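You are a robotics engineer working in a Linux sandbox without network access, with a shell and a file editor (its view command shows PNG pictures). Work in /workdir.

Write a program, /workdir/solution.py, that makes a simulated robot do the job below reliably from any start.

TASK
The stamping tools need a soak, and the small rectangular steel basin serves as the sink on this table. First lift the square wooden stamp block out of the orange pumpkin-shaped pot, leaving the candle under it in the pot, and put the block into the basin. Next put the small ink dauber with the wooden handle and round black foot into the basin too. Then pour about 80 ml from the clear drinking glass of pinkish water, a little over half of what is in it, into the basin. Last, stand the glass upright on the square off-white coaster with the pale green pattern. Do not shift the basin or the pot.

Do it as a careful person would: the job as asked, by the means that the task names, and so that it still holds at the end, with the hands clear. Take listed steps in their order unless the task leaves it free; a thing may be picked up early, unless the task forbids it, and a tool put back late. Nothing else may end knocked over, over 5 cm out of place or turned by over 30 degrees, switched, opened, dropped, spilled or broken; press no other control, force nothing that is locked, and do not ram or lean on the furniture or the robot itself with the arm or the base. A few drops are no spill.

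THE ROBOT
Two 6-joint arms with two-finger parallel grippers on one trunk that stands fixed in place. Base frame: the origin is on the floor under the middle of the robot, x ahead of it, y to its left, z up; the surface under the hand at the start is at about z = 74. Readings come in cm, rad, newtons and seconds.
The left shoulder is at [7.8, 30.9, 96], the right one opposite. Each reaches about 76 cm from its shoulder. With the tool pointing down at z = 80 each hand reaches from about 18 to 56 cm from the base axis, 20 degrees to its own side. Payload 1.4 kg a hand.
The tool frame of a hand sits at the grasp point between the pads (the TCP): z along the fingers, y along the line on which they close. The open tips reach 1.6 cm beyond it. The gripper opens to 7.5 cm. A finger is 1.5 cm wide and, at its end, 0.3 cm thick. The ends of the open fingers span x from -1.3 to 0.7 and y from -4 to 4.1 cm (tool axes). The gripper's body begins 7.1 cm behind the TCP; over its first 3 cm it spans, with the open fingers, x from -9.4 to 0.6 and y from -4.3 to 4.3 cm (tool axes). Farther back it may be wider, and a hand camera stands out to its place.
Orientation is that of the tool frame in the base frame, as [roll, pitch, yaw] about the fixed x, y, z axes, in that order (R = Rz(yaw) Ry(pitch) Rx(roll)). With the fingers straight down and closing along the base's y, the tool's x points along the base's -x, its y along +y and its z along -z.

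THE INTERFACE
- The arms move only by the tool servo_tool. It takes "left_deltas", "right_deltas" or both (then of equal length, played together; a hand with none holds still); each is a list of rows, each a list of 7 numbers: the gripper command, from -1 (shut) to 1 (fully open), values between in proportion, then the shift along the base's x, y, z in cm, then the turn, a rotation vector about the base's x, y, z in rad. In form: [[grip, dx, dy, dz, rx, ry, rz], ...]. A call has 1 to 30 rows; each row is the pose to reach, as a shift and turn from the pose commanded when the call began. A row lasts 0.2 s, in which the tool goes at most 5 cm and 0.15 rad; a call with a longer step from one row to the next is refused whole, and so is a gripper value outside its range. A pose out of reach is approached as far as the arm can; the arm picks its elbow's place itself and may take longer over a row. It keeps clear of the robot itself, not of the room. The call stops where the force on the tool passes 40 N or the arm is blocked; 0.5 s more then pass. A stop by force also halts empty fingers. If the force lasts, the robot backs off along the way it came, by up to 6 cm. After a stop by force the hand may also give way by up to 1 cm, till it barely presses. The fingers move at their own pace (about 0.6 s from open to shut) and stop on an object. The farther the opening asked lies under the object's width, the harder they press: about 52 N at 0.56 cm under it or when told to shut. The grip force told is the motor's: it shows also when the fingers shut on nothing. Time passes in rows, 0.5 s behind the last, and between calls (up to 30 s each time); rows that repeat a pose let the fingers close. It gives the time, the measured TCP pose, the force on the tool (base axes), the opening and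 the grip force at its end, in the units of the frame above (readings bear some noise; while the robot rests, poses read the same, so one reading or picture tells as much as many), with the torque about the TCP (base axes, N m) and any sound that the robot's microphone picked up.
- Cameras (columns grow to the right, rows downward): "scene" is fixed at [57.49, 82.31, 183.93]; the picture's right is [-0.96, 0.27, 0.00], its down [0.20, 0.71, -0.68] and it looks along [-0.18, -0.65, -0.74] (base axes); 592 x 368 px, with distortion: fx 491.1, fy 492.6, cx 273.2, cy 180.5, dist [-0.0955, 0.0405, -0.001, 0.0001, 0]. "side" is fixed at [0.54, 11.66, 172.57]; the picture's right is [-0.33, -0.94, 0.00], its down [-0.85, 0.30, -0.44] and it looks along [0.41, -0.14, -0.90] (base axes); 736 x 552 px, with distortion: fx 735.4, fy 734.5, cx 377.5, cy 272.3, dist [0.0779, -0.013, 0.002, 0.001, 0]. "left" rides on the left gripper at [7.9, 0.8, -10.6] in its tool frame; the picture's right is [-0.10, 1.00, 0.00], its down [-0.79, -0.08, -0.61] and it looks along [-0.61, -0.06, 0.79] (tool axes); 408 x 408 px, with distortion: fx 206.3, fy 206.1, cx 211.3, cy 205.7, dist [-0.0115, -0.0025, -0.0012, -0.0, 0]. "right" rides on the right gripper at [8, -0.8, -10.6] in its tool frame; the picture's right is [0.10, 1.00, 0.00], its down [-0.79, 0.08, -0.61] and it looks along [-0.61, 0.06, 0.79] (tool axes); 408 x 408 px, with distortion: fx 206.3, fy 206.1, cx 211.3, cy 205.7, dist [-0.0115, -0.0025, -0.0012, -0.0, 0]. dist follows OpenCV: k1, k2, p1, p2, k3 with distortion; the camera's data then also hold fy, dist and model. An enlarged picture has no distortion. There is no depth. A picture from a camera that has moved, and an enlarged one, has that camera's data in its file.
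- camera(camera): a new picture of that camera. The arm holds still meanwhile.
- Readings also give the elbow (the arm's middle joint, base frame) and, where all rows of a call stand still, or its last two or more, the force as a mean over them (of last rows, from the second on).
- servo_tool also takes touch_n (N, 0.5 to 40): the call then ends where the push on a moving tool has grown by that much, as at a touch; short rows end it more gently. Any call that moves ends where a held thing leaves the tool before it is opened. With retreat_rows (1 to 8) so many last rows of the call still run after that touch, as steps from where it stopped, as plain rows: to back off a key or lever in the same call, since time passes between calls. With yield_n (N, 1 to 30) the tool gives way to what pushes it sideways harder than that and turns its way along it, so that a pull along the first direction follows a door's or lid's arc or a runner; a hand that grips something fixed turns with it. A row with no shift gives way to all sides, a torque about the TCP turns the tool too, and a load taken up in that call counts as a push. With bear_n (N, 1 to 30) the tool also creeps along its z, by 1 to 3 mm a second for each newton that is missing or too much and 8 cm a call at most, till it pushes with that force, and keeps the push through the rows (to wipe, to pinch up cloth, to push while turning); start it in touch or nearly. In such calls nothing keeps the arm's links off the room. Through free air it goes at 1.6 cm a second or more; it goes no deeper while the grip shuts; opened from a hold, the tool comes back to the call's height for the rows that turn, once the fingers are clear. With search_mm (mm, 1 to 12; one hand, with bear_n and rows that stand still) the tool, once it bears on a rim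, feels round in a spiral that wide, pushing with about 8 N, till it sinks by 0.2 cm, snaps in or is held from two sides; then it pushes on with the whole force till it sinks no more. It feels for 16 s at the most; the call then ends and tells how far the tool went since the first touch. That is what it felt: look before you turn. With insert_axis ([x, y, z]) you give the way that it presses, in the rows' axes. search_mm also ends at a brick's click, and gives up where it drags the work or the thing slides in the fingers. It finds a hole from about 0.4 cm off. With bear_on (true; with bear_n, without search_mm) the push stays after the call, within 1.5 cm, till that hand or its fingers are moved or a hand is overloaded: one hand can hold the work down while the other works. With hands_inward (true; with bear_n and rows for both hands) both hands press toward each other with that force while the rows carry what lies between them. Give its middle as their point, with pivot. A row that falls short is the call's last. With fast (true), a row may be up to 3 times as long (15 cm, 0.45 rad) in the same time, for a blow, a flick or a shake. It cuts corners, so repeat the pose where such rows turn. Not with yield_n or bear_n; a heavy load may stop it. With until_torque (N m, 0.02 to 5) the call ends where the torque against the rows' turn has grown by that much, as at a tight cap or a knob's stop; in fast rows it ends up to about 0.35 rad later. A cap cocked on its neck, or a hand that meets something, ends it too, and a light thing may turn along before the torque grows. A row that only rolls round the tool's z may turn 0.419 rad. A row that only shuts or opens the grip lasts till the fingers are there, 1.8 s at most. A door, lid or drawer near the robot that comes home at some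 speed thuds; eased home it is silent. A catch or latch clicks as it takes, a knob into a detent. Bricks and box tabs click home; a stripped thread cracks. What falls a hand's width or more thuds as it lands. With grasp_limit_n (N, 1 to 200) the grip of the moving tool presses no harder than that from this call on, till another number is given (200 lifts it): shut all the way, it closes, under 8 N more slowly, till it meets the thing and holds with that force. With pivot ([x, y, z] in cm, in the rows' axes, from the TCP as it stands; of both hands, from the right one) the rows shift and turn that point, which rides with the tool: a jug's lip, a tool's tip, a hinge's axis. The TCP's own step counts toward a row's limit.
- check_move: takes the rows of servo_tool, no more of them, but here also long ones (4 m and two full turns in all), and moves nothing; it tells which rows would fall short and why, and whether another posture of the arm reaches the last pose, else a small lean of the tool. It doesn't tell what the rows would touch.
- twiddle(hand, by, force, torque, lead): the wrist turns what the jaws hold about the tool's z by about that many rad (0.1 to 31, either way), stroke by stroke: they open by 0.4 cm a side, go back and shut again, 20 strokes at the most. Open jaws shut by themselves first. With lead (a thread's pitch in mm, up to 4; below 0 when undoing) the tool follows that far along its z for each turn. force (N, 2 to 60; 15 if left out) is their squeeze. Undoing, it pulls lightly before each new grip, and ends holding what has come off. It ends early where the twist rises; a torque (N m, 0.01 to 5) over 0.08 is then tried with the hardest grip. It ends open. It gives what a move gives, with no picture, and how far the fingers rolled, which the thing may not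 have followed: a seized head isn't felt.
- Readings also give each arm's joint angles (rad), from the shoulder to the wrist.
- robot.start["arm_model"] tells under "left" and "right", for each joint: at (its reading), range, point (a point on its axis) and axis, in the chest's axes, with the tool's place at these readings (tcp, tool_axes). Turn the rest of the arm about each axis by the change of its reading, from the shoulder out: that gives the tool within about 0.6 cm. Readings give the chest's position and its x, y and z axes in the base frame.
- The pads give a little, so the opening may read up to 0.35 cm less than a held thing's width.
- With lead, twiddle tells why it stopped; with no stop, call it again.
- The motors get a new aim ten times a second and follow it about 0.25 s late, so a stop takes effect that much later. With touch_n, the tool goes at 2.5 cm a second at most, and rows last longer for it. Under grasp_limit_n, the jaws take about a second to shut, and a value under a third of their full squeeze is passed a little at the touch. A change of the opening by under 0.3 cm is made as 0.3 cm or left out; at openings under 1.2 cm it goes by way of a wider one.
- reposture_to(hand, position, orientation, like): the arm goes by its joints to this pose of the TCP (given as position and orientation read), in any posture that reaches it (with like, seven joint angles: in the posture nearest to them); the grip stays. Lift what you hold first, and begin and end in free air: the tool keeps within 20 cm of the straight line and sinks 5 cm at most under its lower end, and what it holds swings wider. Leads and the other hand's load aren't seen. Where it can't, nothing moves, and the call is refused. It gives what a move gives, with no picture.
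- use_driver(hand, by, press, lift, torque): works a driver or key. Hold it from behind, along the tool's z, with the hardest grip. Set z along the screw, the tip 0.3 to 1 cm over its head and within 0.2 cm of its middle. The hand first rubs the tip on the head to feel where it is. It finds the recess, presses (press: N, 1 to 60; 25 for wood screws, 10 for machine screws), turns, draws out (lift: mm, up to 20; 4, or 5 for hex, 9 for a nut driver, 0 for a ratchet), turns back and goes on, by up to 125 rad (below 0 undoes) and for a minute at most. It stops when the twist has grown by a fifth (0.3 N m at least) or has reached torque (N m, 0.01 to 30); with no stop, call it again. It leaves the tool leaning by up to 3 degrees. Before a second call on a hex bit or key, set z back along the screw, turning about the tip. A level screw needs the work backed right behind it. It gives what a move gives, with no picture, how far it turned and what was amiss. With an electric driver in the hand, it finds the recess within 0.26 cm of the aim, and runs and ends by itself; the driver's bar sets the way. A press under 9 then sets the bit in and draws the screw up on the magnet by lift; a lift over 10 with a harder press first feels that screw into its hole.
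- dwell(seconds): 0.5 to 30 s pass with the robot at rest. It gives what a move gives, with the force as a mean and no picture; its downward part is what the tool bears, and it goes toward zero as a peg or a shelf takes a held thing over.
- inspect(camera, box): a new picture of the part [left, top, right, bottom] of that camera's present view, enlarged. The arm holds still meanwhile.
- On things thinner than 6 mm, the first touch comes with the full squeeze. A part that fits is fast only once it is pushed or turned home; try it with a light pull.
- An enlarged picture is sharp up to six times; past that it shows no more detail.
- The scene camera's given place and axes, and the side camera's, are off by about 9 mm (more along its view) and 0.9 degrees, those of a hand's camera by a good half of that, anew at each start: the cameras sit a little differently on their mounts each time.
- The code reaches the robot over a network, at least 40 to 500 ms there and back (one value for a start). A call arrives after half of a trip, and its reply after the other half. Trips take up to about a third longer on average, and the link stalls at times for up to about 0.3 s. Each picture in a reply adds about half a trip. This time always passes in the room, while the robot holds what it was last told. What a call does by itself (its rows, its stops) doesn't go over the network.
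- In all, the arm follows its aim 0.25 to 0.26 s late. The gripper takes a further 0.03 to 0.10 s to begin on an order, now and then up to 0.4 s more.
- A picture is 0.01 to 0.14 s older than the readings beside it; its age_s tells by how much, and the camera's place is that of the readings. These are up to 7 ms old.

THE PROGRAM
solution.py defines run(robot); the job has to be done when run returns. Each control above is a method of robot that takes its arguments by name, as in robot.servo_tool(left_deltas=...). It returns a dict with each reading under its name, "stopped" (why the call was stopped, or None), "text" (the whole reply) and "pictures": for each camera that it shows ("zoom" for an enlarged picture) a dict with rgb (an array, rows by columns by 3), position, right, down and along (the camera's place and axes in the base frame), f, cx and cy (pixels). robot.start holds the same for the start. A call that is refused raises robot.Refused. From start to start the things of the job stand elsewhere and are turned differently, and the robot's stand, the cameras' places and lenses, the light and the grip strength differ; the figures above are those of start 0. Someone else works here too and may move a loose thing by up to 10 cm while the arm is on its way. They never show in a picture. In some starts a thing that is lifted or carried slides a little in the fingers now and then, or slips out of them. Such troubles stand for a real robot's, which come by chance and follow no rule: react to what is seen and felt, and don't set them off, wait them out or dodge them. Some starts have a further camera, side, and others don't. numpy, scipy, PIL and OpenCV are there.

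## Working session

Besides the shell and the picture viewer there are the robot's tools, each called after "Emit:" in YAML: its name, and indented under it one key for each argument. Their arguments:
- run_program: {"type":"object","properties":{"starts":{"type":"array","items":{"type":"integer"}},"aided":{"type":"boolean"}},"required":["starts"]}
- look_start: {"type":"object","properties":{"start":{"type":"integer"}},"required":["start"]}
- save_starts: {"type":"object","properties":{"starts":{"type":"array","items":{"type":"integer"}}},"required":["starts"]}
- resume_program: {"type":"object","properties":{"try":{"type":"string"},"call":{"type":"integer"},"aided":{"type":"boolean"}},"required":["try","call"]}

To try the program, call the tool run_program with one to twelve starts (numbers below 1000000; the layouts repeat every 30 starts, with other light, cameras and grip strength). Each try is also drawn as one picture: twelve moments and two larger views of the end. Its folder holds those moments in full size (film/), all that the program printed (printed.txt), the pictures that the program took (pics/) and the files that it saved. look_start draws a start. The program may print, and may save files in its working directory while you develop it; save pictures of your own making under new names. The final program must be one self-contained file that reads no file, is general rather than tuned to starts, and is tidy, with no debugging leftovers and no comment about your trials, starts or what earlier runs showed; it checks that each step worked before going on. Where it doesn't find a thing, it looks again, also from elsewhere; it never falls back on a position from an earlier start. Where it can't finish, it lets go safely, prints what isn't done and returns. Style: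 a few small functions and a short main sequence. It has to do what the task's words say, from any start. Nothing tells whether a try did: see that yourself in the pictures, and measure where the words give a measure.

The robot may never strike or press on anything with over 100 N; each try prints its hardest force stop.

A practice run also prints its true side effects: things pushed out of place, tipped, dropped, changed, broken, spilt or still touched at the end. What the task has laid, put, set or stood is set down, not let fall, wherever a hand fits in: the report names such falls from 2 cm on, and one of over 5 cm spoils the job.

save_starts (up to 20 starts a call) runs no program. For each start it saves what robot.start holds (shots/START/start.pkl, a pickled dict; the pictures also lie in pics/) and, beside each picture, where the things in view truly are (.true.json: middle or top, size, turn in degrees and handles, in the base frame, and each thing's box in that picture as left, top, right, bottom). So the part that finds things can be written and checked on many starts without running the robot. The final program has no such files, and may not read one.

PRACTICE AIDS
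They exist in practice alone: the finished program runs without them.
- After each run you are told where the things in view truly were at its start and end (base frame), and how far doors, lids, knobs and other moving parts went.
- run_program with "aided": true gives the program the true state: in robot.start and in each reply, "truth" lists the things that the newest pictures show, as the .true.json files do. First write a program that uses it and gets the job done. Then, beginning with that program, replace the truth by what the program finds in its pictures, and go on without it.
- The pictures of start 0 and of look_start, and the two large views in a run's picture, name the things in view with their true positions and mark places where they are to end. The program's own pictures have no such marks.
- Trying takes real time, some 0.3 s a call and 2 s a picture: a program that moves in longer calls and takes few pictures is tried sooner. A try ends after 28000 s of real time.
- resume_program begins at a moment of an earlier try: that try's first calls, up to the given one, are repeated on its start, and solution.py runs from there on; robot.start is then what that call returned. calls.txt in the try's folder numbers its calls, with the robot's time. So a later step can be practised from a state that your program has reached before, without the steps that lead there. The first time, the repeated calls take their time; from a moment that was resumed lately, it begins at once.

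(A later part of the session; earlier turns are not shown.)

```bash
cd /workdir && cat src/25_water.py src/30_world.py
```

```text
# ---------------------------------------------------------------- the glass from close by, and its water

GLASS_FLOOR, GLASS_TAPER = 1.13, 0.049
GLASS_WALLS = Outline(0.1, (edge_or_line, ALL, [arc(3.85, 9.1, 0, 352, 45), *mirrored(line((0.85, 3.83, 8.6), (0.78, 3.46, 1), 14))]),
                      (any_edge, ALL, [arc(3.47, 0.05, -72, 72, 24), arc(3.4, GLASS_FLOOR, -55, 55, 16)]))
# The near and the far edge of the water's surface: each is sharp, and it is pinker below than above.
SHORES = [arc(1, 0, 60, -60, 25), arc(1, 0, 125, 235, 25)]
WATER_LINES = [Outline(0.07, (any_edge, ALL, SHORES)), Outline(0.2, (pink_inside, ALL, SHORES))]


def bore(height):
    return 3.33 + GLASS_TAPER * height


def tilt_keeping(water):
    """The tilt in degrees at which just so many ml stay in the glass."""
    x, z = choices(np.arange(-3.8, 3.8, 0.05), np.arange(GLASS_FLOOR + 0.025, 9.2, 0.05))
    slices = 2 * np.sqrt(np.maximum(bore(z) ** 2 - x ** 2, 0)) * 0.05 ** 2
    leaves_at = np.degrees(np.arctan2(9.2 - z, bore(9.2) - x))
    order = np.argsort(-np.minimum(leaves_at, 90))
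    return np.interp(water, np.cumsum(slices[order]), leaves_at[order])


def fit_glass(view, expected):
    """The pose of the glass near the expected one, in which it may have slid or swung, and its score."""
    sight = spot(inverse(expected) @ view.camera)
    expected = expected @ yawed((0, 0, 0), np.degrees(np.arctan2(sight[1], sight[0])))
    ahead, up, swing = choices([-0.7, 0, 0.7], np.arange(-1, 1.1, 0.5), np.radians(np.arange(-12, 13, 4)))
    starts = expected @ pose(xyz(ahead, 0, 8 + up), xyz(0, swing, 0)) @ pose(-8 * UP)
    frames, scores = refine(view, GLASS_WALLS, starts, 0.35, (2.5, 2.5, 0.1))
    scores -= 0.06 * np.linalg.norm(carried(frames, HULLS["glass"]) - carried(expected, HULLS["glass"]), axis=-1).mean(-1)
    frames, scores = refine(view, GLASS_WALLS, frames[np.argsort(-scores)[:3]], 0.15, (1.5, 1.5, 0.1))
    return frames[np.argmax(scores)], scores.max()


def water_in(view, glass, expected):
    """The ml in the upright glass, by the ring where the surface meets the wall, and the score of that ring."""
    level, roll, pitch = choices(np.arange(GLASS_FLOOR + 0.4, 7.5, 0.04), np.arange(-3, 4, 1.5), np.arange(-3, 4, 1.5))
    water = np.pi / 3 / GLASS_TAPER * (bore(level) ** 3 - bore(GLASS_FLOOR) ** 3)
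    rings = facing(view, carried(glass, xyz(0, 0, level))) @ pose(turn=np.radians(xyz(roll, pitch, 0)))
    rings[:, :3, :2] *= bore(level)[:, None, None]
    scores = sum(view.score(lines, rings, max(1.4, lines.detail * view.scale(spot(glass)))) for lines in WATER_LINES)
    best = np.argmax(scores - 0.004 * (roll ** 2 + pitch ** 2) - ((water - expected) / 100) ** 2)
    return water[best], scores[best]
# ---------------------------------------------------------------- where things are

HANDS = ("left", "right")
EYES = (*HANDS, "side", "scene")
WHOLE_TABLE = np.array([(28, 74), (-50, 38)])
# What things lie in or on: half length, half width, and the height at which they rest there.
HOLDERS = {"pot": (6, 6, 7.5), "basin": (7, 4.5, 0.7), "coaster": (4.5, 4.5, 0.6)}
PERIOD = {"block": 90, "basin": 180, "coaster": 90}
# The least score of a find, and how well it tells distance (as a share of it), tilt and turn (degrees).
SIGHTING = {"pot": (0.45, 0.025, 999, 999), "dauber": (0.5, 0.025, 999, 999), "coaster": (0.5, 0.012, 999, 1.5),
            "basin": (0.42, 0.008, 1.5, 1), "glass": (0.28, 0.015, 999, 999), "block": (0.55, 0.02, 999, 2)}


def spreads(shift, rise, tilt, spin):
    return np.diag(np.square([shift, shift, rise, *np.radians([tilt, tilt, spin])]))


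class World:
    """A Kalman filter over the poses of the things and over the errors of the hands and cameras."""

    def __init__(self):
        self.fix, self.at, self.eyes, self.edge = {eye: np.zeros(6) for eye in EYES}, {}, {}, 28.0
        self.arms, self.full, self.water = [], None, None
        self.slots = {name: np.arange(6) + 6 * k for k, name in enumerate([*EYES, *OUTLINES])}
        self.cover = np.zeros((6 * len(self.slots),) * 2)
        for eye in EYES:
            self.loosen(eye, spreads(0.7, 0.7, 3, 3) if eye in HANDS else spreads(0.7, 1.2, 0.7, 0.7))

    def loosen(self, name, spread):
        self.cover[np.ix_(self.slots[name], self.slots[name])] += spread

    def put(self, name, frame, doubt):
        self.at[name] = yawed(spot(frame), yaw_of(frame))
        self.cover[self.slots[name]] = self.cover[:, self.slots[name]] = 0
        self.loosen(name, spreads(doubt, 0.1, 0, 5 * doubt))

    def within(self, name, vessel):
        if name not in self.at or vessel not in self.at:
            return False
        x, y, _ = np.abs(spot(inverse(self.at[vessel]) @ self.at[name]))
        return x < HOLDERS[vessel][0] and y < HOLDERS[vessel][1]

    def drop(self, name, frame, doubt):
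        """Puts the thing on whatever lies below the frame."""
        self.at[name] = frame
        floor = next((size[2] for vessel, size in HOLDERS.items() if self.within(name, vessel)), 0)
        self.put(name, yawed(xyz(*spot(frame)[:2], TABLE + floor), yaw_of(frame)), doubt)

    def height(self, name):
        return spot(self.at[name])[2] if name in self.at else TABLE

    def aim(self, view):
        view.camera = nudged(view.read, self.fix[view.eye]) @ view.mount

    def misfit(self, name, seen, view):
        """How a sighting differs from the expected one, the slope of that over all errors, and its weight."""
        middle, period = pose(OUTLINES[name].middle), PERIOD.get(name, 1)
        seen = seen @ yawed((0, 0, 0), period * round((yaw_of(self.at[name]) - yaw_of(seen)) / period)) @ middle
        sight = spot(inverse(seen) @ view.camera)

        def gap(step):
            camera = nudged(view.read, self.fix[view.eye] + step[:6]) @ view.mount
            miss = inverse(seen) @ view.camera @ inverse(camera) @ nudged(self.at[name], step[6:]) @ middle
            return np.r_[spot(miss), turn_between(pose(), miss)]

        miss, slope = gap(np.zeros(12)), np.zeros((6, len(self.cover)))
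        slope[:, np.r_[self.slots[view.eye], self.slots[name]]] = np.transpose([gap(1e-4 * e) - miss for e in np.eye(12)]) / 1e-4
        _, share, tilt, spin = SIGHTING[name]
        pixel = np.linalg.norm(sight) / view.lens[0, 0]
        blur = 0.05 + (0.6 + 0.8 * (name in ("pot", "dauber"))) * pixel
        noise = spreads(blur, blur, tilt * (1 + 6 * pixel), spin * (1 + 6 * pixel))
        noise[:3, :3] += (share + 0.05 * pixel) ** 2 * np.outer(sight, sight)
        return miss, slope, inverse(slope @ self.cover @ slope.T + noise)

    def expects(self, name, seen, view):
        if name not in self.at:
            return False
        miss, _, weight = self.misfit(name, seen, view)
        return miss @ weight @ miss < 36

    def take_in(self, name, seen, view):
        if not self.expects(name, seen, view):
            self.put(name, yawed(xyz(*spot(seen)[:2], self.height(name)), yaw_of(seen)), 10)
        miss, slope, weight = self.misfit(name, seen, view)
        gain = self.cover @ slope.T @ weight
        self.cover -= gain @ slope @ self.cover
        steps = {key: -(gain @ miss)[slot] for key, slot in self.slots.items()}
        self.fix = {eye: fix + steps[eye] for eye, fix in self.fix.items()}
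        self.at = {key: nudged(frame, steps[key]) for key, frame in self.at.items()}
        self.aim(view)


def around(frame, reach):
    return spot(frame)[:2, None] + (-reach, reach)


class Eye:
    """A camera, with the way in which it finds things and brings the world up to date."""

    def __init__(self, robot, world, name):
        self.robot, self.world, self.name = robot, world, name
        self.told = self.mount = pose()
        world.eyes[name] = self
        self.white = np.log(np.full(3, 190.0))

    def mask(self, view):
        """A fixed camera has nothing of its own in the way."""

    def view_of(self, picture):
        view = View(picture)
        view.eye, view.read, view.mount = self.name, view.camera @ inverse(self.told), self.mount
        self.world.aim(view)
        self.mask(view)
        return view

    def view(self):
        view = self.view_of(self.robot.camera(camera=self.name)["pictures"][self.name])
        view.white = self.white = view.table_colour(self.white)
        return view

    def zoom(self, view, points):
        """An enlarged picture of these points."""
        pixels, size = view.pixels(points), np.array(view.rgb.shape[1::-1])
        half = np.minimum(size * max(0.12, 0.68 * (np.ptp(pixels, axis=0) / size).max()), size / 2)
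        middle = np.clip((pixels.min(0) + pixels.max(0)) / 2, half, size - half)
        box = [int(edge) for edge in (*(middle - half), *(middle + half))]
        close = self.view_of(self.robot.inspect(camera=self.name, box=box)["pictures"]["zoom"])
        rays = xyz(*choices(*np.linspace((20, 20), size - 20, 15).T), 1) @ inverse(close.lens).T
        spots = carried(close.camera, 30 * rays)
        close.white = view.white + np.median(close.colours(close.pixels(spots), 1) - view.colours(view.pixels(spots), 1), 0)
        return close

    def confirm(self, view, name, frame):
        close = self.zoom(view, carried(frame, HULLS[name]))
        frame, score = search(close, name, around(frame, 2.5), self.world.height(name), 0.8 * self.world.expects(name, frame, view))
        if score > SIGHTING[name][0]:
            self.world.take_in(name, frame, close)
            self.world.aim(view)
        return score > SIGHTING[name][0]

    def find(self, view, name, wanted):
        """Seeks a thing where it should be, and a wanted one farther off too; tells whether it was found."""
        world, least, fits = self.world, SIGHTING[name][0], []
        if name in world.at:
            fits.append(search(view, name, around(world.at[name], 3), world.height(name), 0.8))
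            fits = [fit for fit in fits if world.expects(name, fit[0], view)]
        if wanted:
            area = around(world.at[name], 13) if name in world.at else WHOLE_TABLE
            fits.append(search(view, name, area, world.height(name)))
        frame, score = max(fits, key=lambda fit: fit[1], default=(None, 0))
        if wanted and score > 0.55 * least and self.confirm(view, name, frame):
            return True
        if score > 1.1 * least and world.expects(name, frame, view):
            world.take_in(name, frame, view)
            return True
        return False

    def look(self, *wanted):
        """Takes a picture; gives those of the wanted things that it shows."""
        view = self.view()
        others = [name for name, frame in self.world.at.items()
                  if name not in wanted and view.shows(OUTLINES[name].points, frame) > 0.95]
        return [name for name in [*others, *wanted] if self.find(view, name, name in wanted) and name in wanted]

    def find_table_edge(self):
        view, xs = self.view(), np.arange(38, 20, -0.25)
        scores = np.max([view.score(TABLE_EDGE, yawed(xyz(xs, 0, TABLE), yaw), 3) for yaw in np.arange(-4, 4.1, 0.5)], 0)
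        if scores.max() > 0.4:
            self.world.edge = xs[np.argmax(scores > 0.8 * scores.max())] - 0.3
```

```bash
cd /workdir && cat src/40_plan.py src/50_arm.py
```

```text
# ---------------------------------------------------------------- planning
# Poses are chosen from many candidates by a risk that grows as a joint nears its end or as the hand
# or its load nears something in the room.

# Things as upright solids: half length, half width, rounding and height.
SOLIDS = [("pot", 0, 0, 9.2, 9), ("pot", 0, 0, 7.8, 11.6), ("basin", 6.3, 3.8, 1.2, 6), ("glass", 0, 0, 4, 9.2),
          ("dauber", 0, 0, 1.7, 1.3), ("dauber", 0, 0, 1.2, 7), ("block", 1.8, 1.8, 0.2, 2.4)]
HOLLOWS = {"pot": [(0, 0, 5.9, 11.6)], "basin": [(6.2, 3.7, 1.1, 6), (5.9, 3.4, 1.0, 2.2)]}
# A finger from tip to root: z, its front and back x, and its thickness.
FINGER_CUTS = [(1.6, 0.7, -1, 0.3), (0.8, 0.7, -1.7, 0.4), (0, 0.7, -2.3, 0.5), (-1, 0.7, -3.4, 0.7), (-2, 0.8, -4.7, 1.05),
               (-3, 0.9, -6, 1.4), (-4, 1, -9.4, 1.8), (-5, 1, -9.4, 2.1), (-6.5, 1.1, -9.4, 2.2)]
# The gripper's body and its camera as balls: middle and radius.
BODY = np.array([(x, y, -8.6, 1.5) for x in (-0.7, -8) for y in (-3, 3)]
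                + [(-4.4, 0, -13, 3.5), (8, 0, -10.6, 2.4), (4, 0, -12.5, 2.2)])


def arm_shape(hand, tools):
    """For read tool poses: how far (rad) the joints are from their ends, and the middles of the wrist's motors."""
    x, z = tools[..., :3, 0], tools[..., :3, 2]
    wrist = spot(tools) - 16.66 * z - 4.4 * x
    arm = wrist - (6, 30 if hand == "left" else -30, 96)
    out = unit(arm * (1, 1, 0))
    pitch = np.arctan2((z * out).sum(-1), -z[..., 2])[..., None]
    link, across = np.sin(pitch) * out - np.cos(pitch) * UP, np.cos(pitch) * out + np.sin(pitch) * UP
    ahead, rise = ((arm - 7.38 * link) * out).sum(-1) - 2, (arm - 7.38 * link)[..., 2]
    stretch = np.hypot(ahead, rise)
    bend = np.arccos(np.clip((stretch ** 2 - 26.4 ** 2 - 25.22 ** 2) / (2 * 26.4 * 25.22), -1, 1))
    shoulder = np.arctan2(ahead, rise) - np.arctan2(25.22 * np.sin(bend), 26.4 + 25.22 * np.cos(bend))
    flex = np.pi - pitch[..., 0] - shoulder - bend - 0.24
    sway = np.arcsin(np.clip((z * np.cross(UP, out)).sum(-1), -1, 1))
    roll = np.arccos(np.clip(-(across * x).sum(-1), -1, 1))
    room = np.min([(50.8 - stretch) / 12, 2.5 - bend, 1.53 - np.abs(flex), 1.3 - np.abs(sway), 2.05 - roll,
                   shoulder + 0.9, (ahead - 6) / 20], 0)
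    return room, np.stack([wrist, wrist - 7.38 * link, wrist + 6 * across, wrist + 10.5 * across], -2)


def finger_points(width):
    points = np.array([(x, width / 2 + thick, z) for z, front, back, thick in FINGER_CUTS
                       for x in (front, (front + back) / 2, back)])
    return np.concatenate([points, points * (1, -1, 1)])


def gaps(world, points, skip=(), inside=None):
    """How far the points are from each obstacle; with inside, they must keep within that thing's hollow."""
    x, y, z = points[..., 0] - world.edge, points[..., 1], points[..., 2]
    shelves = np.maximum(30 - x + np.clip(0.2 * (118 - z), 0, 1.5), 108.8 - z)
    boxes = np.max([36 - x, z - 91.5, -10 - y], 0)
    found = [z - TABLE + 1.2, shelves, boxes, np.maximum(41.5 - x, z - 84), np.maximum(points[..., 0] - 15, z - 92)]
    solids = [(name, 1, *size) for name, *size in SOLIDS if name in world.at and name not in (*skip, inside)]
    for name, sign, half_x, half_y, radius, top in solids + [(inside, -1, *size) for size in HOLLOWS.get(inside, [])]:
        local = (points - spot(world.at[name])) @ world.at[name][:3, :3]
        beyond = np.abs(local[..., :2]) - (half_x, half_y)
        level = np.linalg.norm(np.maximum(beyond, 0), axis=-1) + np.minimum(beyond.max(-1), 0) - radius
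        found.append(np.maximum(sign * level, local[..., 2] - top))
    return np.array(found)


def risk(arm, tools, width, load=None, skip=(), inside=None, margin=0.6):
    """About 1 for a pose that just keeps its margins, and far more for one that doesn't."""
    room, motors = arm_shape(arm.name, nudged(tools, -arm.world.fix[arm.name]))
    points = finger_points(width)
    if load:
        points, skip = np.concatenate([points, carried(load[1], HULLS[load[0]])]), (*skip, load[0])
    fingers = gaps(arm.world, carried(tools, points), skip, inside).min(-1)
    body = gaps(arm.world, np.concatenate([carried(tools, BODY[:, :3]), motors], -2), skip) - np.r_[BODY[:, 3], [3.4] * 4]
    clear = np.concatenate([fingers, body.min(-1)])
    return steep((margin - clear) / (0.2 + margin / 4)).sum(0) + steep((0.07 - room) / 0.045)


def steep(value):
    return np.exp(np.minimum(value, 4)) * np.maximum(value - 3, 1)


def raised(tools, height, back=0):
    """The poses moved up, and back along their heading."""
    ahead = np.cross(tools[..., :3, 1], UP)
    return pose(np.asarray(height, float)[..., None] * UP - np.asarray(back, float)[..., None] * unit(ahead)) @ tools


def between(start, end, shares):
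    """Poses on the straight way, whose heading swings by way of straight ahead."""
    swing = heading_of(end) - heading_of(start)
    rest = turn_between(yawed((0, 0, 0), swing) @ start, end)
    frames = yawed((0, 0, 0), (shares - 1) * swing) @ pose(turn=np.outer(shares - 1, rest)) @ end
    frames[:, :3, 3] = spot(start) + np.outer(shares, spot(end) - spot(start))
    return frames


def route(arm, goal):
    """Waypoints to the goal: across at the height and the distance from the robot that are safest."""
    start, best = arm.tool, []
    for top, pull, side in zip(*choices([0, 88, 91, 94, 97, 101, 105], [0, 4, 9, 15], [-8, 0, 8])):
        vias = [pose((-pull, side, max(top - spot(end)[2], 0))) @ end for end in (start, goal)]
        legs = list(zip([start, *vias], [*vias, goal]))
        tools = np.concatenate([between(a, b, np.arange(1, count + 1) / count) for (a, b), count in zip(legs, (5, 14, 5))])
        length = sum(np.linalg.norm(spot(b) - spot(a)) for a, b in legs)
        best.append((risk(arm, tools[:-1], arm.width, arm.load, margin=1.8).sum() + 0.04 * length, len(best), vias))
    return [*min(best)[2], goal]


def viewpoint(arm, name, goal, tried=()):
    """A pose near the goal from which the hand's camera looks down on the thing; after vain tries, a new and wider view."""
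    thing = arm.world.at[name]
    up, back, side, dip, swing = choices(np.arange(2, 23, 2.5), np.arange(-3, 19, 3), np.arange(-9, 10, 3), [0, 11, 22], [-35, 0, 35])
    tools = yawed(spot(thing), swing) @ pose(-spot(thing)) @ raised(goal, up, back) @ pose(xyz(0, side, 0), xyz(0, np.radians(dip), 0))
    points = np.concatenate([1.15 * HULLS[name], arc(3 + 5 * len(tried), 2, count=18)])
    sight = spot(tools @ arm.mount) - carried(thing, OUTLINES[name].middle[None])
    costs = risk(arm, tools, arm.width, arm.load, margin=2.2) + 12 * (1 - arm.blank_view().shows(points, inverse(tools) @ thing))
    costs += 8 * np.maximum(0.68 - unit(sight)[:, 2], 0) + 0.08 * np.linalg.norm(sight, axis=1) + 0.02 * dip + 0.015 * np.abs(swing)
    for tool in tried:
        costs += np.maximum(5 - 0.5 * np.linalg.norm(spot(tools @ arm.mount) - spot(tool @ arm.mount), axis=1), 0)
    return tools[np.argmin(costs)]


# For each thing: the height at which it is held, the spot on the pads, the opening to come in with,
# the widths that tell it is held, how far above it the hand takes its last look, and how far it is lifted.
Grip = namedtuple("Grip", "height pad opening widths hover lift")
GRIPS = {"block": Grip(2.15, (-0.3, 0, 0.7), 5.8, (3.4, 4.6), 4.0, 6.5),
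         "dauber": Grip(5.4, (-0.3, 0, 0.7), 4.8, (1.5, 2.7), 4.0, 4.0),
         "glass": Grip(7.7, (0, 0, 0), 3.8, (0.15, 1.2), 4.0, 3.0)}
HEADINGS = np.arange(0, 360, 10.0)
# How high above the table each thing comes to rest in the end; the block floats.
RESTS = {"block": 0.8, "dauber": 0.4, "glass": 0.6}
LIP = np.array([3.9, 0, 9.2])


def hold(name, pitch, side=0):
    """The thing's pose in the tool frame; the glass is pinched by the wall on that side of it."""
    grip = GRIPS[name]
    at = xyz(0, 3.65 * side, grip.height) + abs(side) * xyz((pitch - 48) / 50, 0, pitch / 65)
    return inverse(tool_pose(at, 0, pitch) @ pose(np.negative(grip.pad)))


def cheapest(costs, *options):
    best = np.argmin(costs)
    return (costs[best], *(option[best] for option in options))


def awkward(arm, tools):
    """A slight preference for headings along the arm."""
    along = unit((spot(tools) - (6, 30 if arm.name == "left" else -30, 0)) * (1, 1, 0))
    return 0.5 * (1 - (np.cross(tools[..., :3, 1], UP) * along).sum(-1))


def plan_pick(arm, name, held):
    world, grip = arm.world, GRIPS[name]
    headings = yaw_of(world.at[name]) + np.arange(0, 360, 90) if name == "block" else HEADINGS
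    tools = yawed(spot(world.at[name]), headings) @ inverse(held)
    inside = "pot" if world.within(name, "pot") else None
    costs = sum(risk(arm, raised(tools, up), grip.opening, skip=[name], inside=inside) for up in (0, max(grip.hover, grip.lift)))
    return cheapest(costs + awkward(arm, tools), tools)


def plan_into_basin(arm, name, held):
    """The block goes near the middle and the dauber towards a corner, out of the water's way."""
    u, v, heading = choices(np.arange(-4.5, 4.6, 1.5 if name == "block" else 0.9), np.arange(-2, 2.1, 1), HEADINGS)
    at = carried(arm.world.at["basin"], xyz(u, v, RESTS[name]))
    tools, width = yawed(at, heading) @ inverse(held), GRIPS[name].widths[1]
    costs = sum(risk(arm, raised(tools, up), width, (name, held), inside="basin") for up in (0, 7))
    return cheapest(costs + awkward(arm, tools) + (0 if name == "block" else 1.2 - 0.6 * np.abs(v)), tools)


def plan_onto_coaster(arm, held):
    tools = yawed(spot(arm.world.at["coaster"]) + RESTS["glass"] * UP, HEADINGS) @ inverse(held)
    costs = sum(risk(arm, raised(tools, up), GRIPS["glass"].opening, ("glass", held)) for up in (0, 4))
    return cheapest(costs + awkward(arm, tools), tools)


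def pouring(spout, turn, tilt, held):
    """The tool pose that tips the glass along the spout's x, its lip above the spout and its lowest edge level with it."""
    lift = pose(xyz(0, 0, LIP[2] * np.cos(np.radians(tilt))), xyz(0, np.radians(tilt), 0))
    return spout @ lift @ pose(-LIP) @ yawed((0, 0, 0), turn) @ inverse(held)


def plan_pour(arm, held):
    """Water creeps back along the glass, so all of its underside has to be over the basin."""
    world, pinch = arm.world, spot(inverse(held))
    way, skew, v, aside, low = choices([0, 180], np.arange(-30, 31, 10), [-1, 0, 1], np.arange(-72, 73, 12), [7.5, 9])
    turn = 180 - np.degrees(np.arctan2(pinch[1], pinch[0])) + aside
    spouts = world.at["basin"] @ yawed((0, 0, 0), way) @ yawed(xyz(0, v, low), skew) @ pose((3.4, 0, 0))
    drips = carried(spouts, line((2, 0, 0), (-8.7, 0, 0), 12))
    margin = ((7.3, 4.8) - np.abs(carried(inverse(world.at["basin"]), drips)[..., :2])).min((1, 2))
    costs = 2 * steep((1.3 - margin) / 0.5) + 0.1 * low + 0.003 * np.abs(aside)
    if world.within("dauber", "basin"):
        costs += steep((1.8 - np.linalg.norm((drips - spot(world.at["dauber"]))[..., :2], axis=-1).min(1)) / 0.6)
    for tilt in (0, 30, 52, 69):
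        costs += risk(arm, pouring(spouts, turn, tilt, held), 1, ("glass", held), margin=0.9)
    return cheapest(costs, pouring(spouts, turn, 0, held), spouts)


def choose_grip(arms, name):
    """The arm and the hold with which the thing is best taken and then brought where it must go."""
    options = []
    for arm in arms:
        for pitch, side in zip(*choices(np.arange(10, 66, 5), [-1, 1] if name == "glass" else [0])):
            held = hold(name, pitch, side)
            cost = plan_pick(arm, name, held)[0] + ((pitch - 20) / 20) ** 2
            if cost < min([300, *(option[0] for option in options)]):
                cost += (plan_pour(arm, held)[0] + plan_onto_coaster(arm, held)[0] if side
                         else plan_into_basin(arm, name, held)[0])
                options.append((cost, len(options), arm, held))
    if not options:
        raise Trouble(f"the {name} is out of reach")
    return min(options)[2:]


# ---------------------------------------------------------------- moving

OPEN = 7.5
PARK = {"left": tool_pose((24, 40, 104), 10, 10), "right": tool_pose((24, -40, 104), -10, 10)}


def distance(a, b):
    """How far two poses are apart, in cm and in degrees."""
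    return np.linalg.norm(spot(a) - spot(b)), np.degrees(np.linalg.norm(turn_between(a, b)))


class Arm(Eye):
    """An arm with the camera on its hand. Its poses are those of the true fingers, as far as they are known."""

    def __init__(self, robot, world, name):
        super().__init__(robot, world, name)
        self.reply, self.opening, self.load, self.origin = robot.start, OPEN, None, None
        view = View(robot.start["pictures"][name])
        (fingers,), (score,) = refine(view, OPEN_FINGERS, self.read[None], 0.6, (0, 0, 0), 25)
        self.told = inverse(self.read) @ view.camera
        self.mount = inverse(fingers) @ view.camera if score > 0.4 else self.told

    @property
    def read(self):
        return pose(self.reply[f"{self.name}_position"], Rotation.from_euler("xyz", self.reply[f"{self.name}_orientation"]).as_rotvec())

    @property
    def tool(self):
        return nudged(self.read, self.world.fix[self.name])

    @property
    def width(self):
        return self.reply[f"{self.name}_width"]

    def mask(self, view):
        tool = view.camera @ inverse(self.mount)
        view.hide_hand(tool, self.width)
        if self.load:
            view.hide(HULLS[self.load[0]], tool @ self.load[1])

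    def blank_view(self):
        """What the camera has in view, in the tool's frame."""
        view = View(self.robot.start["pictures"][self.name])
        view.camera = self.mount
        self.mask(view)
        return view

    def follow(self, poses, **options):
        """Runs through the poses, one to a row."""
        start, before = self.tool, self.read
        for part in np.array_split(poses, -(-len(poses) // 30)):
            rows = [[2 * self.opening / OPEN - 1, *(spot(row) - spot(start)), *turn_between(start, row)] for row in part]
            self.reply = self.robot.servo_tool(**{f"{self.name}_deltas": np.array(rows).tolist()}, **options)
            start = part[-1]
            if self.reply["stopped"]:
                break
        change = np.hypot(*np.divide(distance(before, self.read), (20, 50)))
        self.world.loosen(self.name, spreads(0.4, 0.4, 1, 1) * change ** 2)
        if self.load and self.width < GRIPS[self.load[0]].widths[0]:
            raise Trouble(f"the {self.unload(4)} slipped out of the fingers")
        if self.reply["stopped"] and not options:
            raise Trouble(f"the {self.name} arm was stopped: {self.reply['stopped']}")

    def unload(self, doubt):
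        """Notes that the load has left the hand, and where it will have come to rest; gives its name."""
        (name, held), self.load = self.load, None
        self.world.drop(name, self.tool @ held, doubt)
        return name

    def glide(self, *goals, pace=1.0):
        """Goes straight from goal to goal, starting and stopping gently."""
        legs = []
        for start, end in zip([self.tool, *goals], goals):
            swing = abs(heading_of(end) - heading_of(start))
            count = int(max(*np.divide(distance(start, end), (3, 4.5)), swing / 4.5) / pace) + 1
            shares = np.arange(1, count + 1) / count
            legs.append(between(start, end, shares ** 2 * (3 - 2 * shares)))
        self.follow(np.concatenate(legs))

    def move(self, *goals, within=1.5, pace=1.0):
        """Glides, and then makes up for what the soft joints fall short."""
        for goals in (goals, goals[-1:], goals[-1:]):
            self.glide(*goals, pace=pace)
            if max(np.divide(distance(self.tool, goals[-1]), (1, 4))) < within:
                break

    def travel(self, goal, within=1.5):
        if max(np.divide(distance(self.tool, goal), (1, 4))) > 2:
            self.move(*route(self, goal), within=within, pace=0.7 if self.load else 1.0)

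    def descend(self, goal, *heights):
        """The joints stick when they reverse, so the hand is set right in stages of one way down."""
        for height in heights:
            self.move(raised(goal, height), within=2, pace=0.3)

    def ease(self, goal, step, patience):
        """Goes up or down in steps, keeping the rest of the goal's pose, until it is there or has stuck so often."""
        stuck = 0
        for _ in range(15):
            gap = (spot(goal) - spot(self.tool))[2]
            if gap / step < 0.4 or stuck == patience:
                break
            self.glide(raised(goal, step - gap))
            stuck = stuck + 1 if (gap - (spot(goal) - spot(self.tool))[2]) / step < 0.35 else 0

    def grip(self, opening, force=200):
        self.opening = opening
        self.follow(np.array([self.tool] * 2), grasp_limit_n=force)

    def see_glass(self, expected):
        """A close picture of the glass between the fingers, with its pose in it, or None if it doesn't show."""
        view = self.zoom(self.view(), carried(expected, HULLS["glass"]))
        view.free[:] = 1
        view.hide_hand(self.tool, self.width)
        glass, score = fit_glass(view, expected)
        return view, glass if score > 0.55 else None

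    def review_hold(self):
        """Measures anew how the glass hangs in the fingers; gives the picture."""
        view, glass = self.see_glass(self.tool @ self.load[1])
        if glass is not None:
            self.load = "glass", inverse(self.tool) @ glass
        return view
```

```bash
cd /workdir && cat src/60_steps.py src/90_dev.py; cat ed.py lv.py
```

```text
# ---------------------------------------------------------------- the job

LOOKOUTS = [("right", tool_pose((31, -12, 105), 8, 18)), ("left", tool_pose((32, 14, 106), -12, 20)),
            ("right", tool_pose((37, -16, 106), 0, 28)), ("right", tool_pose((30, -20, 98), 0, 10)), ("side", None), ("scene", None)]
WOOD_IN_BASIN = [(xyz(*choices(np.arange(-7, 7.1, 0.25), np.arange(-4.5, 4.6, 0.25), 6)), (*WOOD[:2], 0.02))]
DOSE = 80


def park(world, but=None):
    for arm in world.arms:
        if arm is not but and max(distance(arm.tool, PARK[arm.name])) > 12:
            arm.travel(PARK[arm.name], 3)


def survey(world, *names):
    """Looks from one place after the other until all of these things are known."""
    for name, place in LOOKOUTS:
        missing, eye = [thing for thing in names if thing not in world.at], world.eyes.get(name)
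        if missing and eye and not getattr(eye, "load", None):
            if place is not None:
                park(world, eye)
                eye.travel(place, 3)
            eye.look(*missing)
    if missing := [thing for thing in names if thing not in world.at]:
        raise Trouble(f"not found: {', '.join(missing)}")


def look_round(world):
    survey(world, "basin", "pot", "dauber", "glass", "coaster")
    world.eyes["right"].find_table_edge()
    world.drop("block", world.at["pot"], 8)
    arm = world.eyes["left"]
    park(world, arm)
    arm.travel(LOOKOUTS[1][1], 3)
    arm.look("block")


def moved(before, after, limits):
    return max(np.divide(distance(before, after), limits)) > 1


def approach(arm, name, plan, hover):
    """Brings the hand over the first pose of the plan, looking twice on the way; gives its poses as last corrected."""
    world, tried = arm.world, []
    wanted = [name, "block"] if name == "basin" and world.within("block", name) else [name]
    for _ in range(5):
        known, poses = dict(world.at), plan()[1:]
        arm.travel(viewpoint(arm, name, poses[0], tried))
        if name not in arm.look(*wanted):
            tried.append(arm.tool)
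            continue
        if any(moved(known[thing], world.at[thing], (2, 8 if thing == name else 360)) for thing in wanted):
            known, poses = dict(world.at), plan()[1:]
        arm.travel(raised(world.at[name] @ inverse(known[name]) @ poses[0], hover), 1)
        arm.look(name)
        if not moved(known[name], world.at[name], (3, 12)):
            return world.at[name] @ inverse(known[name]) @ np.array(poses)
    raise Trouble(f"the {name} is not to be found")


def close_on(arm, name, goal):
    """Lowers the open fingers round the thing and shuts them; fingers that come too deep try again higher."""
    world, grip = arm.world, GRIPS[name]
    for _ in range(3):
        arm.grip(grip.opening)
        arm.descend(goal, 1.8, 0)
        if name == "glass":
            view, glass = arm.see_glass(world.at[name])
            if glass is not None:
                goal = inverse(world.at[name]) @ goal
                world.take_in(name, glass, view)
                goal = world.at[name] @ goal
                if abs(spot(goal) - spot(arm.tool))[2] > 0.35 or moved(goal, arm.tool, (0.9, 6)):
                    arm.descend(goal, 1.8, 0)
        arm.grip(0)
        if arm.width < grip.widths[1]:
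            break
        goal = raised(goal, 0.5)
    if not grip.widths[0] < arm.width < grip.widths[1]:
        arm.grip(grip.opening)
        arm.move(raised(goal, grip.hover), pace=0.4)
        raise Trouble(f"the fingers missed the {name}")


def pick_up(world, name):
    """Gives the arm that holds the thing, after taking it if none does."""
    for arm in world.arms:
        if arm.load:
            return arm
    arm, held = choose_grip(world.arms, name)
    park(world, arm)
    close_on(arm, name, *approach(arm, name, lambda: plan_pick(arm, name, held), GRIPS[name].hover))
    arm.load, arm.origin = (name, inverse(arm.tool) @ world.at.pop(name)), arm.tool
    arm.ease(raised(arm.tool, GRIPS[name].lift), 0.9 if name == "glass" else 2.2, None)
    if name == "glass":
        arm.review_hold()
    return arm


def set_down(arm, goal):
    name, held = arm.load
    if name == "glass":
        arm.review_hold()
        goal = goal @ held @ inverse(arm.load[1])
    arm.descend(goal, 3, 1.3)
    arm.ease(raised(goal, 0 if name == "block" else -1.5), -0.6, 2)
    arm.unload(0.8)
    arm.grip(GRIPS[name].opening if name == "glass" else arm.width + 1)
    arm.move(raised(arm.tool, 5 if name == "glass" else 8), pace=0.4)
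    arm.opening = OPEN
    arm.travel(viewpoint(arm, name, arm.tool))


def into_basin(world, name):
    if not world.within(name, "basin"):
        arm = pick_up(world, name)
        set_down(arm, *approach(arm, "basin", lambda: plan_into_basin(arm, *arm.load), 7.5))
    arm = min(world.arms, key=lambda arm: distance(arm.tool, world.at["basin"])[0])
    arm.travel(viewpoint(arm, "basin", arm.tool))
    arm.look("block")
    view = arm.view()
    if name != "block":
        view.hide(HULLS["block"], world.at["block"])
    if view.likeness(WOOD_IN_BASIN, world.at["basin"]) < 1:
        raise Trouble(f"the {name} doesn't show in the basin")


def water_held(arm, expected):
    for _ in range(3):
        arm.reply = arm.robot.dwell(seconds=1.5)
        view = arm.review_hold()
        water, score = water_in(view, arm.tool @ arm.load[1], expected)
        if score > 0.65:
            return water
        arm.move(raised(arm.tool, 0.5, 2))
    raise Trouble("the water doesn't show in the glass")


def tip(arm, spout, onset, tilt):
    """Tips the glass over the spout as far as the tilt, and rights it again; gives the tilt that it reached."""
    held = arm.load[1]
    turn = yaw_of(arm.tool @ held) - yaw_of(spout)

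    def swing(start, end, step, rest=0):
        tilts = np.linspace(start, end, int(abs(end - start) / step) + 2)[1:]
        arm.follow(pouring(spout, turn, np.r_[tilts, [end] * rest], held))
        return tilt_of(arm.tool @ held)

    for start, end in ((0, 12), (12, 26), (26, onset - 6)):
        reached = swing(start, end, 3.5)
    reached = swing(reached, tilt - 2.5, 1.3)
    for _ in range(5):
        if reached < tilt - 0.5:
            reached = swing(reached, min(reached + 2, tilt), 1, 2)
    reached = swing(reached, reached, 1, 8)
    swing(reached, 0, 3)
    arm.move(pouring(spout, turn, 0, held), within=0.8)
    return reached


def pour(world):
    """Pours a little short of the dose, reads the level, and makes up what is missing."""
    arm = pick_up(world, "glass")
    _, spout = approach(arm, "basin", lambda: plan_pour(arm, arm.load[1]), 0)
    water = water_held(arm, world.water or 145)
    world.full = world.full or water
    offset, dose = 0, DOSE - 13
    for _ in range(4):
        world.water = water
        if world.full - water > DOSE - 5:
            return
        reached = tip(arm, spout, tilt_keeping(water), tilt_keeping(world.full - dose) + offset)
        water = water_held(arm, world.full - dose)
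        offset, dose = np.clip(reached - tilt_keeping(water), -8, 8), DOSE
    raise Trouble("too little water came out")


def onto_coaster(world):
    arm = pick_up(world, "glass")
    set_down(arm, *approach(arm, "coaster", lambda: plan_onto_coaster(arm, arm.load[1]), 4))
    if not arm.look("glass"):
        raise Trouble("the glass doesn't show on the coaster")
    if distance(world.at["glass"], pose(0.6 * UP) @ world.at["coaster"])[0] > 1.8:
        raise Trouble("the glass stands too near the coaster's edge")


def recover(world):
    """Takes an empty hand back from where it failed, and opens it."""
    for arm in world.arms:
        if not arm.load and arm.opening < OPEN:
            name = min(world.at, key=lambda name: distance(arm.tool, world.at[name])[0])
            arm.travel(viewpoint(arm, name, arm.tool))
            arm.grip(OPEN)


def let_go(world):
    """Puts whatever is still held back where it was taken from, and clears the hands away."""
    for arm in world.arms:
        if arm.load:
            arm.travel(raised(arm.origin, GRIPS[arm.load[0]].lift))
            set_down(arm, arm.origin)
    recover(world)
    park(world)


def persist(robot, world, step, *names):
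    """Tries a step a few times; tells whether it worked."""
    for _ in range(4):
        try:
            recover(world)
            step(world, *names)
            return True
        except (Trouble, robot.Refused) as trouble:
            print("Setback:", trouble)
    return False


def run(robot):
    world = World()
    world.arms = [Arm(robot, world, hand) for hand in HANDS]
    for camera in set(robot.start["pictures"]) & {"side", "scene"}:
        Eye(robot, world, camera)
    steps = [("finding the things", look_round), ("the block into the basin", into_basin, "block"),
             ("the dauber into the basin", into_basin, "dauber"), ("the pouring", pour), ("the glass onto the coaster", onto_coaster)]
    while steps and persist(robot, world, *steps[0][1:]):
        steps.pop(0)
    persist(robot, world, let_go)
    print(f"Not done: {', '.join(step[0] for step in steps)}." if steps else f"Done, with {world.full - world.water:.0f} ml poured.")
# DEV APPENDIX
import pickle, sys, time, traceback
np.set_printoptions(precision=2, suppress=True, linewidth=220)
NAMES = {'block': 'flower rubber stamp', 'dauber': 'ink dauber', 'basin': 'cleaner tank', 'glass': 'dye cup', 'coaster': 'coaster blank', 'pot': 'pumpkin bowl'}
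LOG, STATE = [], dict(truth={}, n=0, clock=0)


def _hp(t):
    return '(%5.1f %5.1f %5.1f h%4.0f p%3.0f)' % (*spot(t), heading_of(t), np.degrees(np.arccos(np.clip(-t[2, 2], -1, 1))))


def _fr(t):
    return '(%5.1f %5.1f %5.1f y%4.0f t%3.0f)' % (*spot(t), yaw_of(t), tilt_of(t))


def _true(n):
    t = STATE['truth'].get(NAMES[n])
    return '' if t is None else 'true(%5.1f %5.1f %5.1f y%4.0f t%3.0f)' % (*t['centre'][:2], t['foot_top_z'][0], t['yaw'], t.get('tilt', 0))


class Proxy:
    def __init__(self, robot):
        self.r, self.start, self.Refused = robot, robot.start, robot.Refused

    def __getattr__(self, name):
        def call(**kw):
            o = getattr(self.r, name)(**kw)
            STATE['n'] += 1
            STATE['clock'] = o.get('clock', STATE['clock'])
            if 'truth' in o: STATE['truth'] = {t['name']: t for t in o['truth']}
            if (o['stopped'] or 'reach' in o['text'] or 'sound' in o['text'] or 'hear' in o['text'] or 'thud' in o['text']):
                print('   !!', STATE['n'], '|', ' '.join(l for l in o['text'].split('\n') if not l.startswith(('left_', 'right_', 'chest', 'clock', 'right joints', 'left joints')))[:300])
            return o
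        return call


def _wrap(owner, name, after=None, before=None):
    old = getattr(owner, name) if owner is not None else globals()[name]

    def new(*a, **k):
        if before: before(*a, **k)
        r = old(*a, **k)
        if after: after(r, *a, **k)
        return r
    if owner is None: globals()[name] = new
    else: setattr(owner, name, new)


def _view_of(view, eye, picture):
    view.entry = dict(n=STATE['n'], eye=eye.name, picture=picture, camera=view.camera, mount=eye.mount, told=eye.told, at=dict(eye.world.at),
                      load=getattr(eye, 'load', None), width=getattr(eye, 'width', None), truth=STATE['truth'], view=view, found=[], step=STATE.get('step'))
    LOG.append(view.entry)
    if view.entry['load'] and view.lens[0, 0] < 210:
        print('     %d held %s %s %s' % (STATE['n'], eye.load[0], _fr(eye.tool @ eye.load[1]), _true(eye.load[0])))


def _search(r, view, name, area, height, *a):
    view.entry['found'].append((name, r[0], r[1], view.camera))
    print('     %d %s %s %-7s %.2f %s %s' % (view.entry['n'], view.eye[0], 'Z' if view.lens[0, 0] > 210 else ' ', name, r[1], _fr(r[0]), _true(name)))


def _take(world, name, seen, view):
    if name in world.at:
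        miss, _, w = world.misfit(name, seen, view)
        print('        take %s chi %.1f miss %s' % (name, miss @ w @ miss, miss[:3]))


def _follow(r, arm, poses, **k):
    print('  %d t%.0f %s %2d %s -> %s d%s w%.2f F%s fix%s %s' % (STATE['n'], STATE['clock'], arm.name[0], len(poses), _hp(poses[-1]), _hp(arm.tool), spot(arm.tool) - spot(poses[-1]), arm.width,
          np.round(arm.reply[arm.name + '_ft_force']), np.round(arm.world.fix[arm.name] * [1, 1, 1, 57.3, 57.3, 57.3], 1), k or ''))


def _step(name):
    def before(*a, **k):
        STATE['step'] = name + ' ' + ' '.join(x for x in a if isinstance(x, str))
        print('==', STATE['step'], 'cpu %.0f' % time.process_time())
    return before


_wrap(Eye, 'view_of', _view_of)
_wrap(None, 'search', _search)
_wrap(World, 'take_in', before=_take)
_wrap(Arm, 'follow', _follow)
for _n in ('survey', 'approach', 'pick_up', 'close_on', 'set_down', 'pour', 'tip', 'water_held', 'onto_coaster', 'let_go'): _wrap(None, _n, before=_step(_n))


def _fit(r, view, expected):
    view.entry['glass'] = (r[0], r[1], view.camera, expected)
    h = view.mount @ inverse(view.camera) @ r[0]
    print('     %d fit %.2f moved %.2f %.1f rim %s pitch %.1f roll %.1f %s %s' % (view.entry['n'], r[1], *distance(expected, r[0]), carried(h, np.array([[0, 0, 9.2]]))[0],
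          np.degrees(np.arctan2(-h[0, 2], -h[2, 2])), np.degrees(h[1, 2]), _fr(r[0]), _true('glass')))


def _water(r, view, glass, expected):
    view.entry['water'] = (r[0], r[1], glass)
    print('water %.0f (%.2f)' % r)


_wrap(None, 'fit_glass', _fit)
_wrap(None, 'water_in', _water)
_wrap(None, 'tip', lambda r, arm, spout, onset, tilt: print('tilt %.1f -> %.1f' % (tilt, r)))
_wrap(View, 'likeness', lambda r, view, patches, f: patches is WOOD_IN_BASIN and print('     wood %.3f' % view.likeness([(patches[0][0], (*WOOD[:2], 1))], f)))
_run = run


def run(robot):
    STATE['truth'] = {t['name']: t for t in robot.start.get('truth', [])}
    global print
    real, out, lines = print, open('log.txt', 'w'), []

    def print(*a, **k):
        real(*a, file=out)
        out.flush()
        if not str(a[0]).startswith((' ', '=')): real(*a)
    try:
        _run(Proxy(robot))
    except Exception:
        print(traceback.format_exc()[-700:])
    for e in LOG:
        e['white'] = e.pop('view').white
    pickle.dump(LOG, open('log.pkl', 'wb'))
    print('end clock %.0f cpu %.0f' % (STATE['clock'], time.process_time()))
def sub(f,a,b):
    import glob
    f=glob.glob(f'/workdir/src/{f}*.py')[0]; s=open(f).read(); assert s.count(a)==1,(f,a,s.count(a)); open(f,'w').write(s.replace(a,b))
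# usage: lv.py out run:n,n,n run:n ... : sheet of logged pictures with the fits drawn
from dev import *
def load(run):
    return pickle.load(open(glob.glob(f'/workdir/runs/{run.replace("_","_start")}/log.pkl')[0],'rb'))
def view_from(e,mask=True):
    v=View(e['picture']); v.camera=e['camera']; v.white=e['white']
    if mask and e['width'] is not None:
        tool=v.camera@inverse(e['mount']); v.hide_hand(tool,e['width'])
        if e['load']: v.hide(HULLS[e['load'][0]],tool@e['load'][1])
    return v
if __name__=='__main__':
  ims=[]
  for a in sys.argv[2:]:
    r,ns=a.split(':'); ns=ns.split(',')
    for e in load(r):
        if ns==['all'] or str(e['n']) in ns:
            v=view_from(e); im=v.rgb[...,::-1].copy()
            for name,f,s,cam in e['found']:
                v.camera=cam
                if s>0.15: draw(v,OUTLINES[name],f,im,(0,0,255) if s>SIGHTING[name][0] else (255,0,0))
            if e['load']:
                v.camera=e['camera']; draw(v,OUTLINES[e['load'][0]],v.camera@inverse(e['mount'])@e['load'][1],im,(0,255,0))
            ims.append((f"{r}:{e['n']} {e['eye'][0]} {e['step']}",im))
  c=min(len(ims),3 if len(ims)<10 else 4); sheet(ims,c,sys.argv[1],*([408,408] if c<4 else [340,340]))
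```

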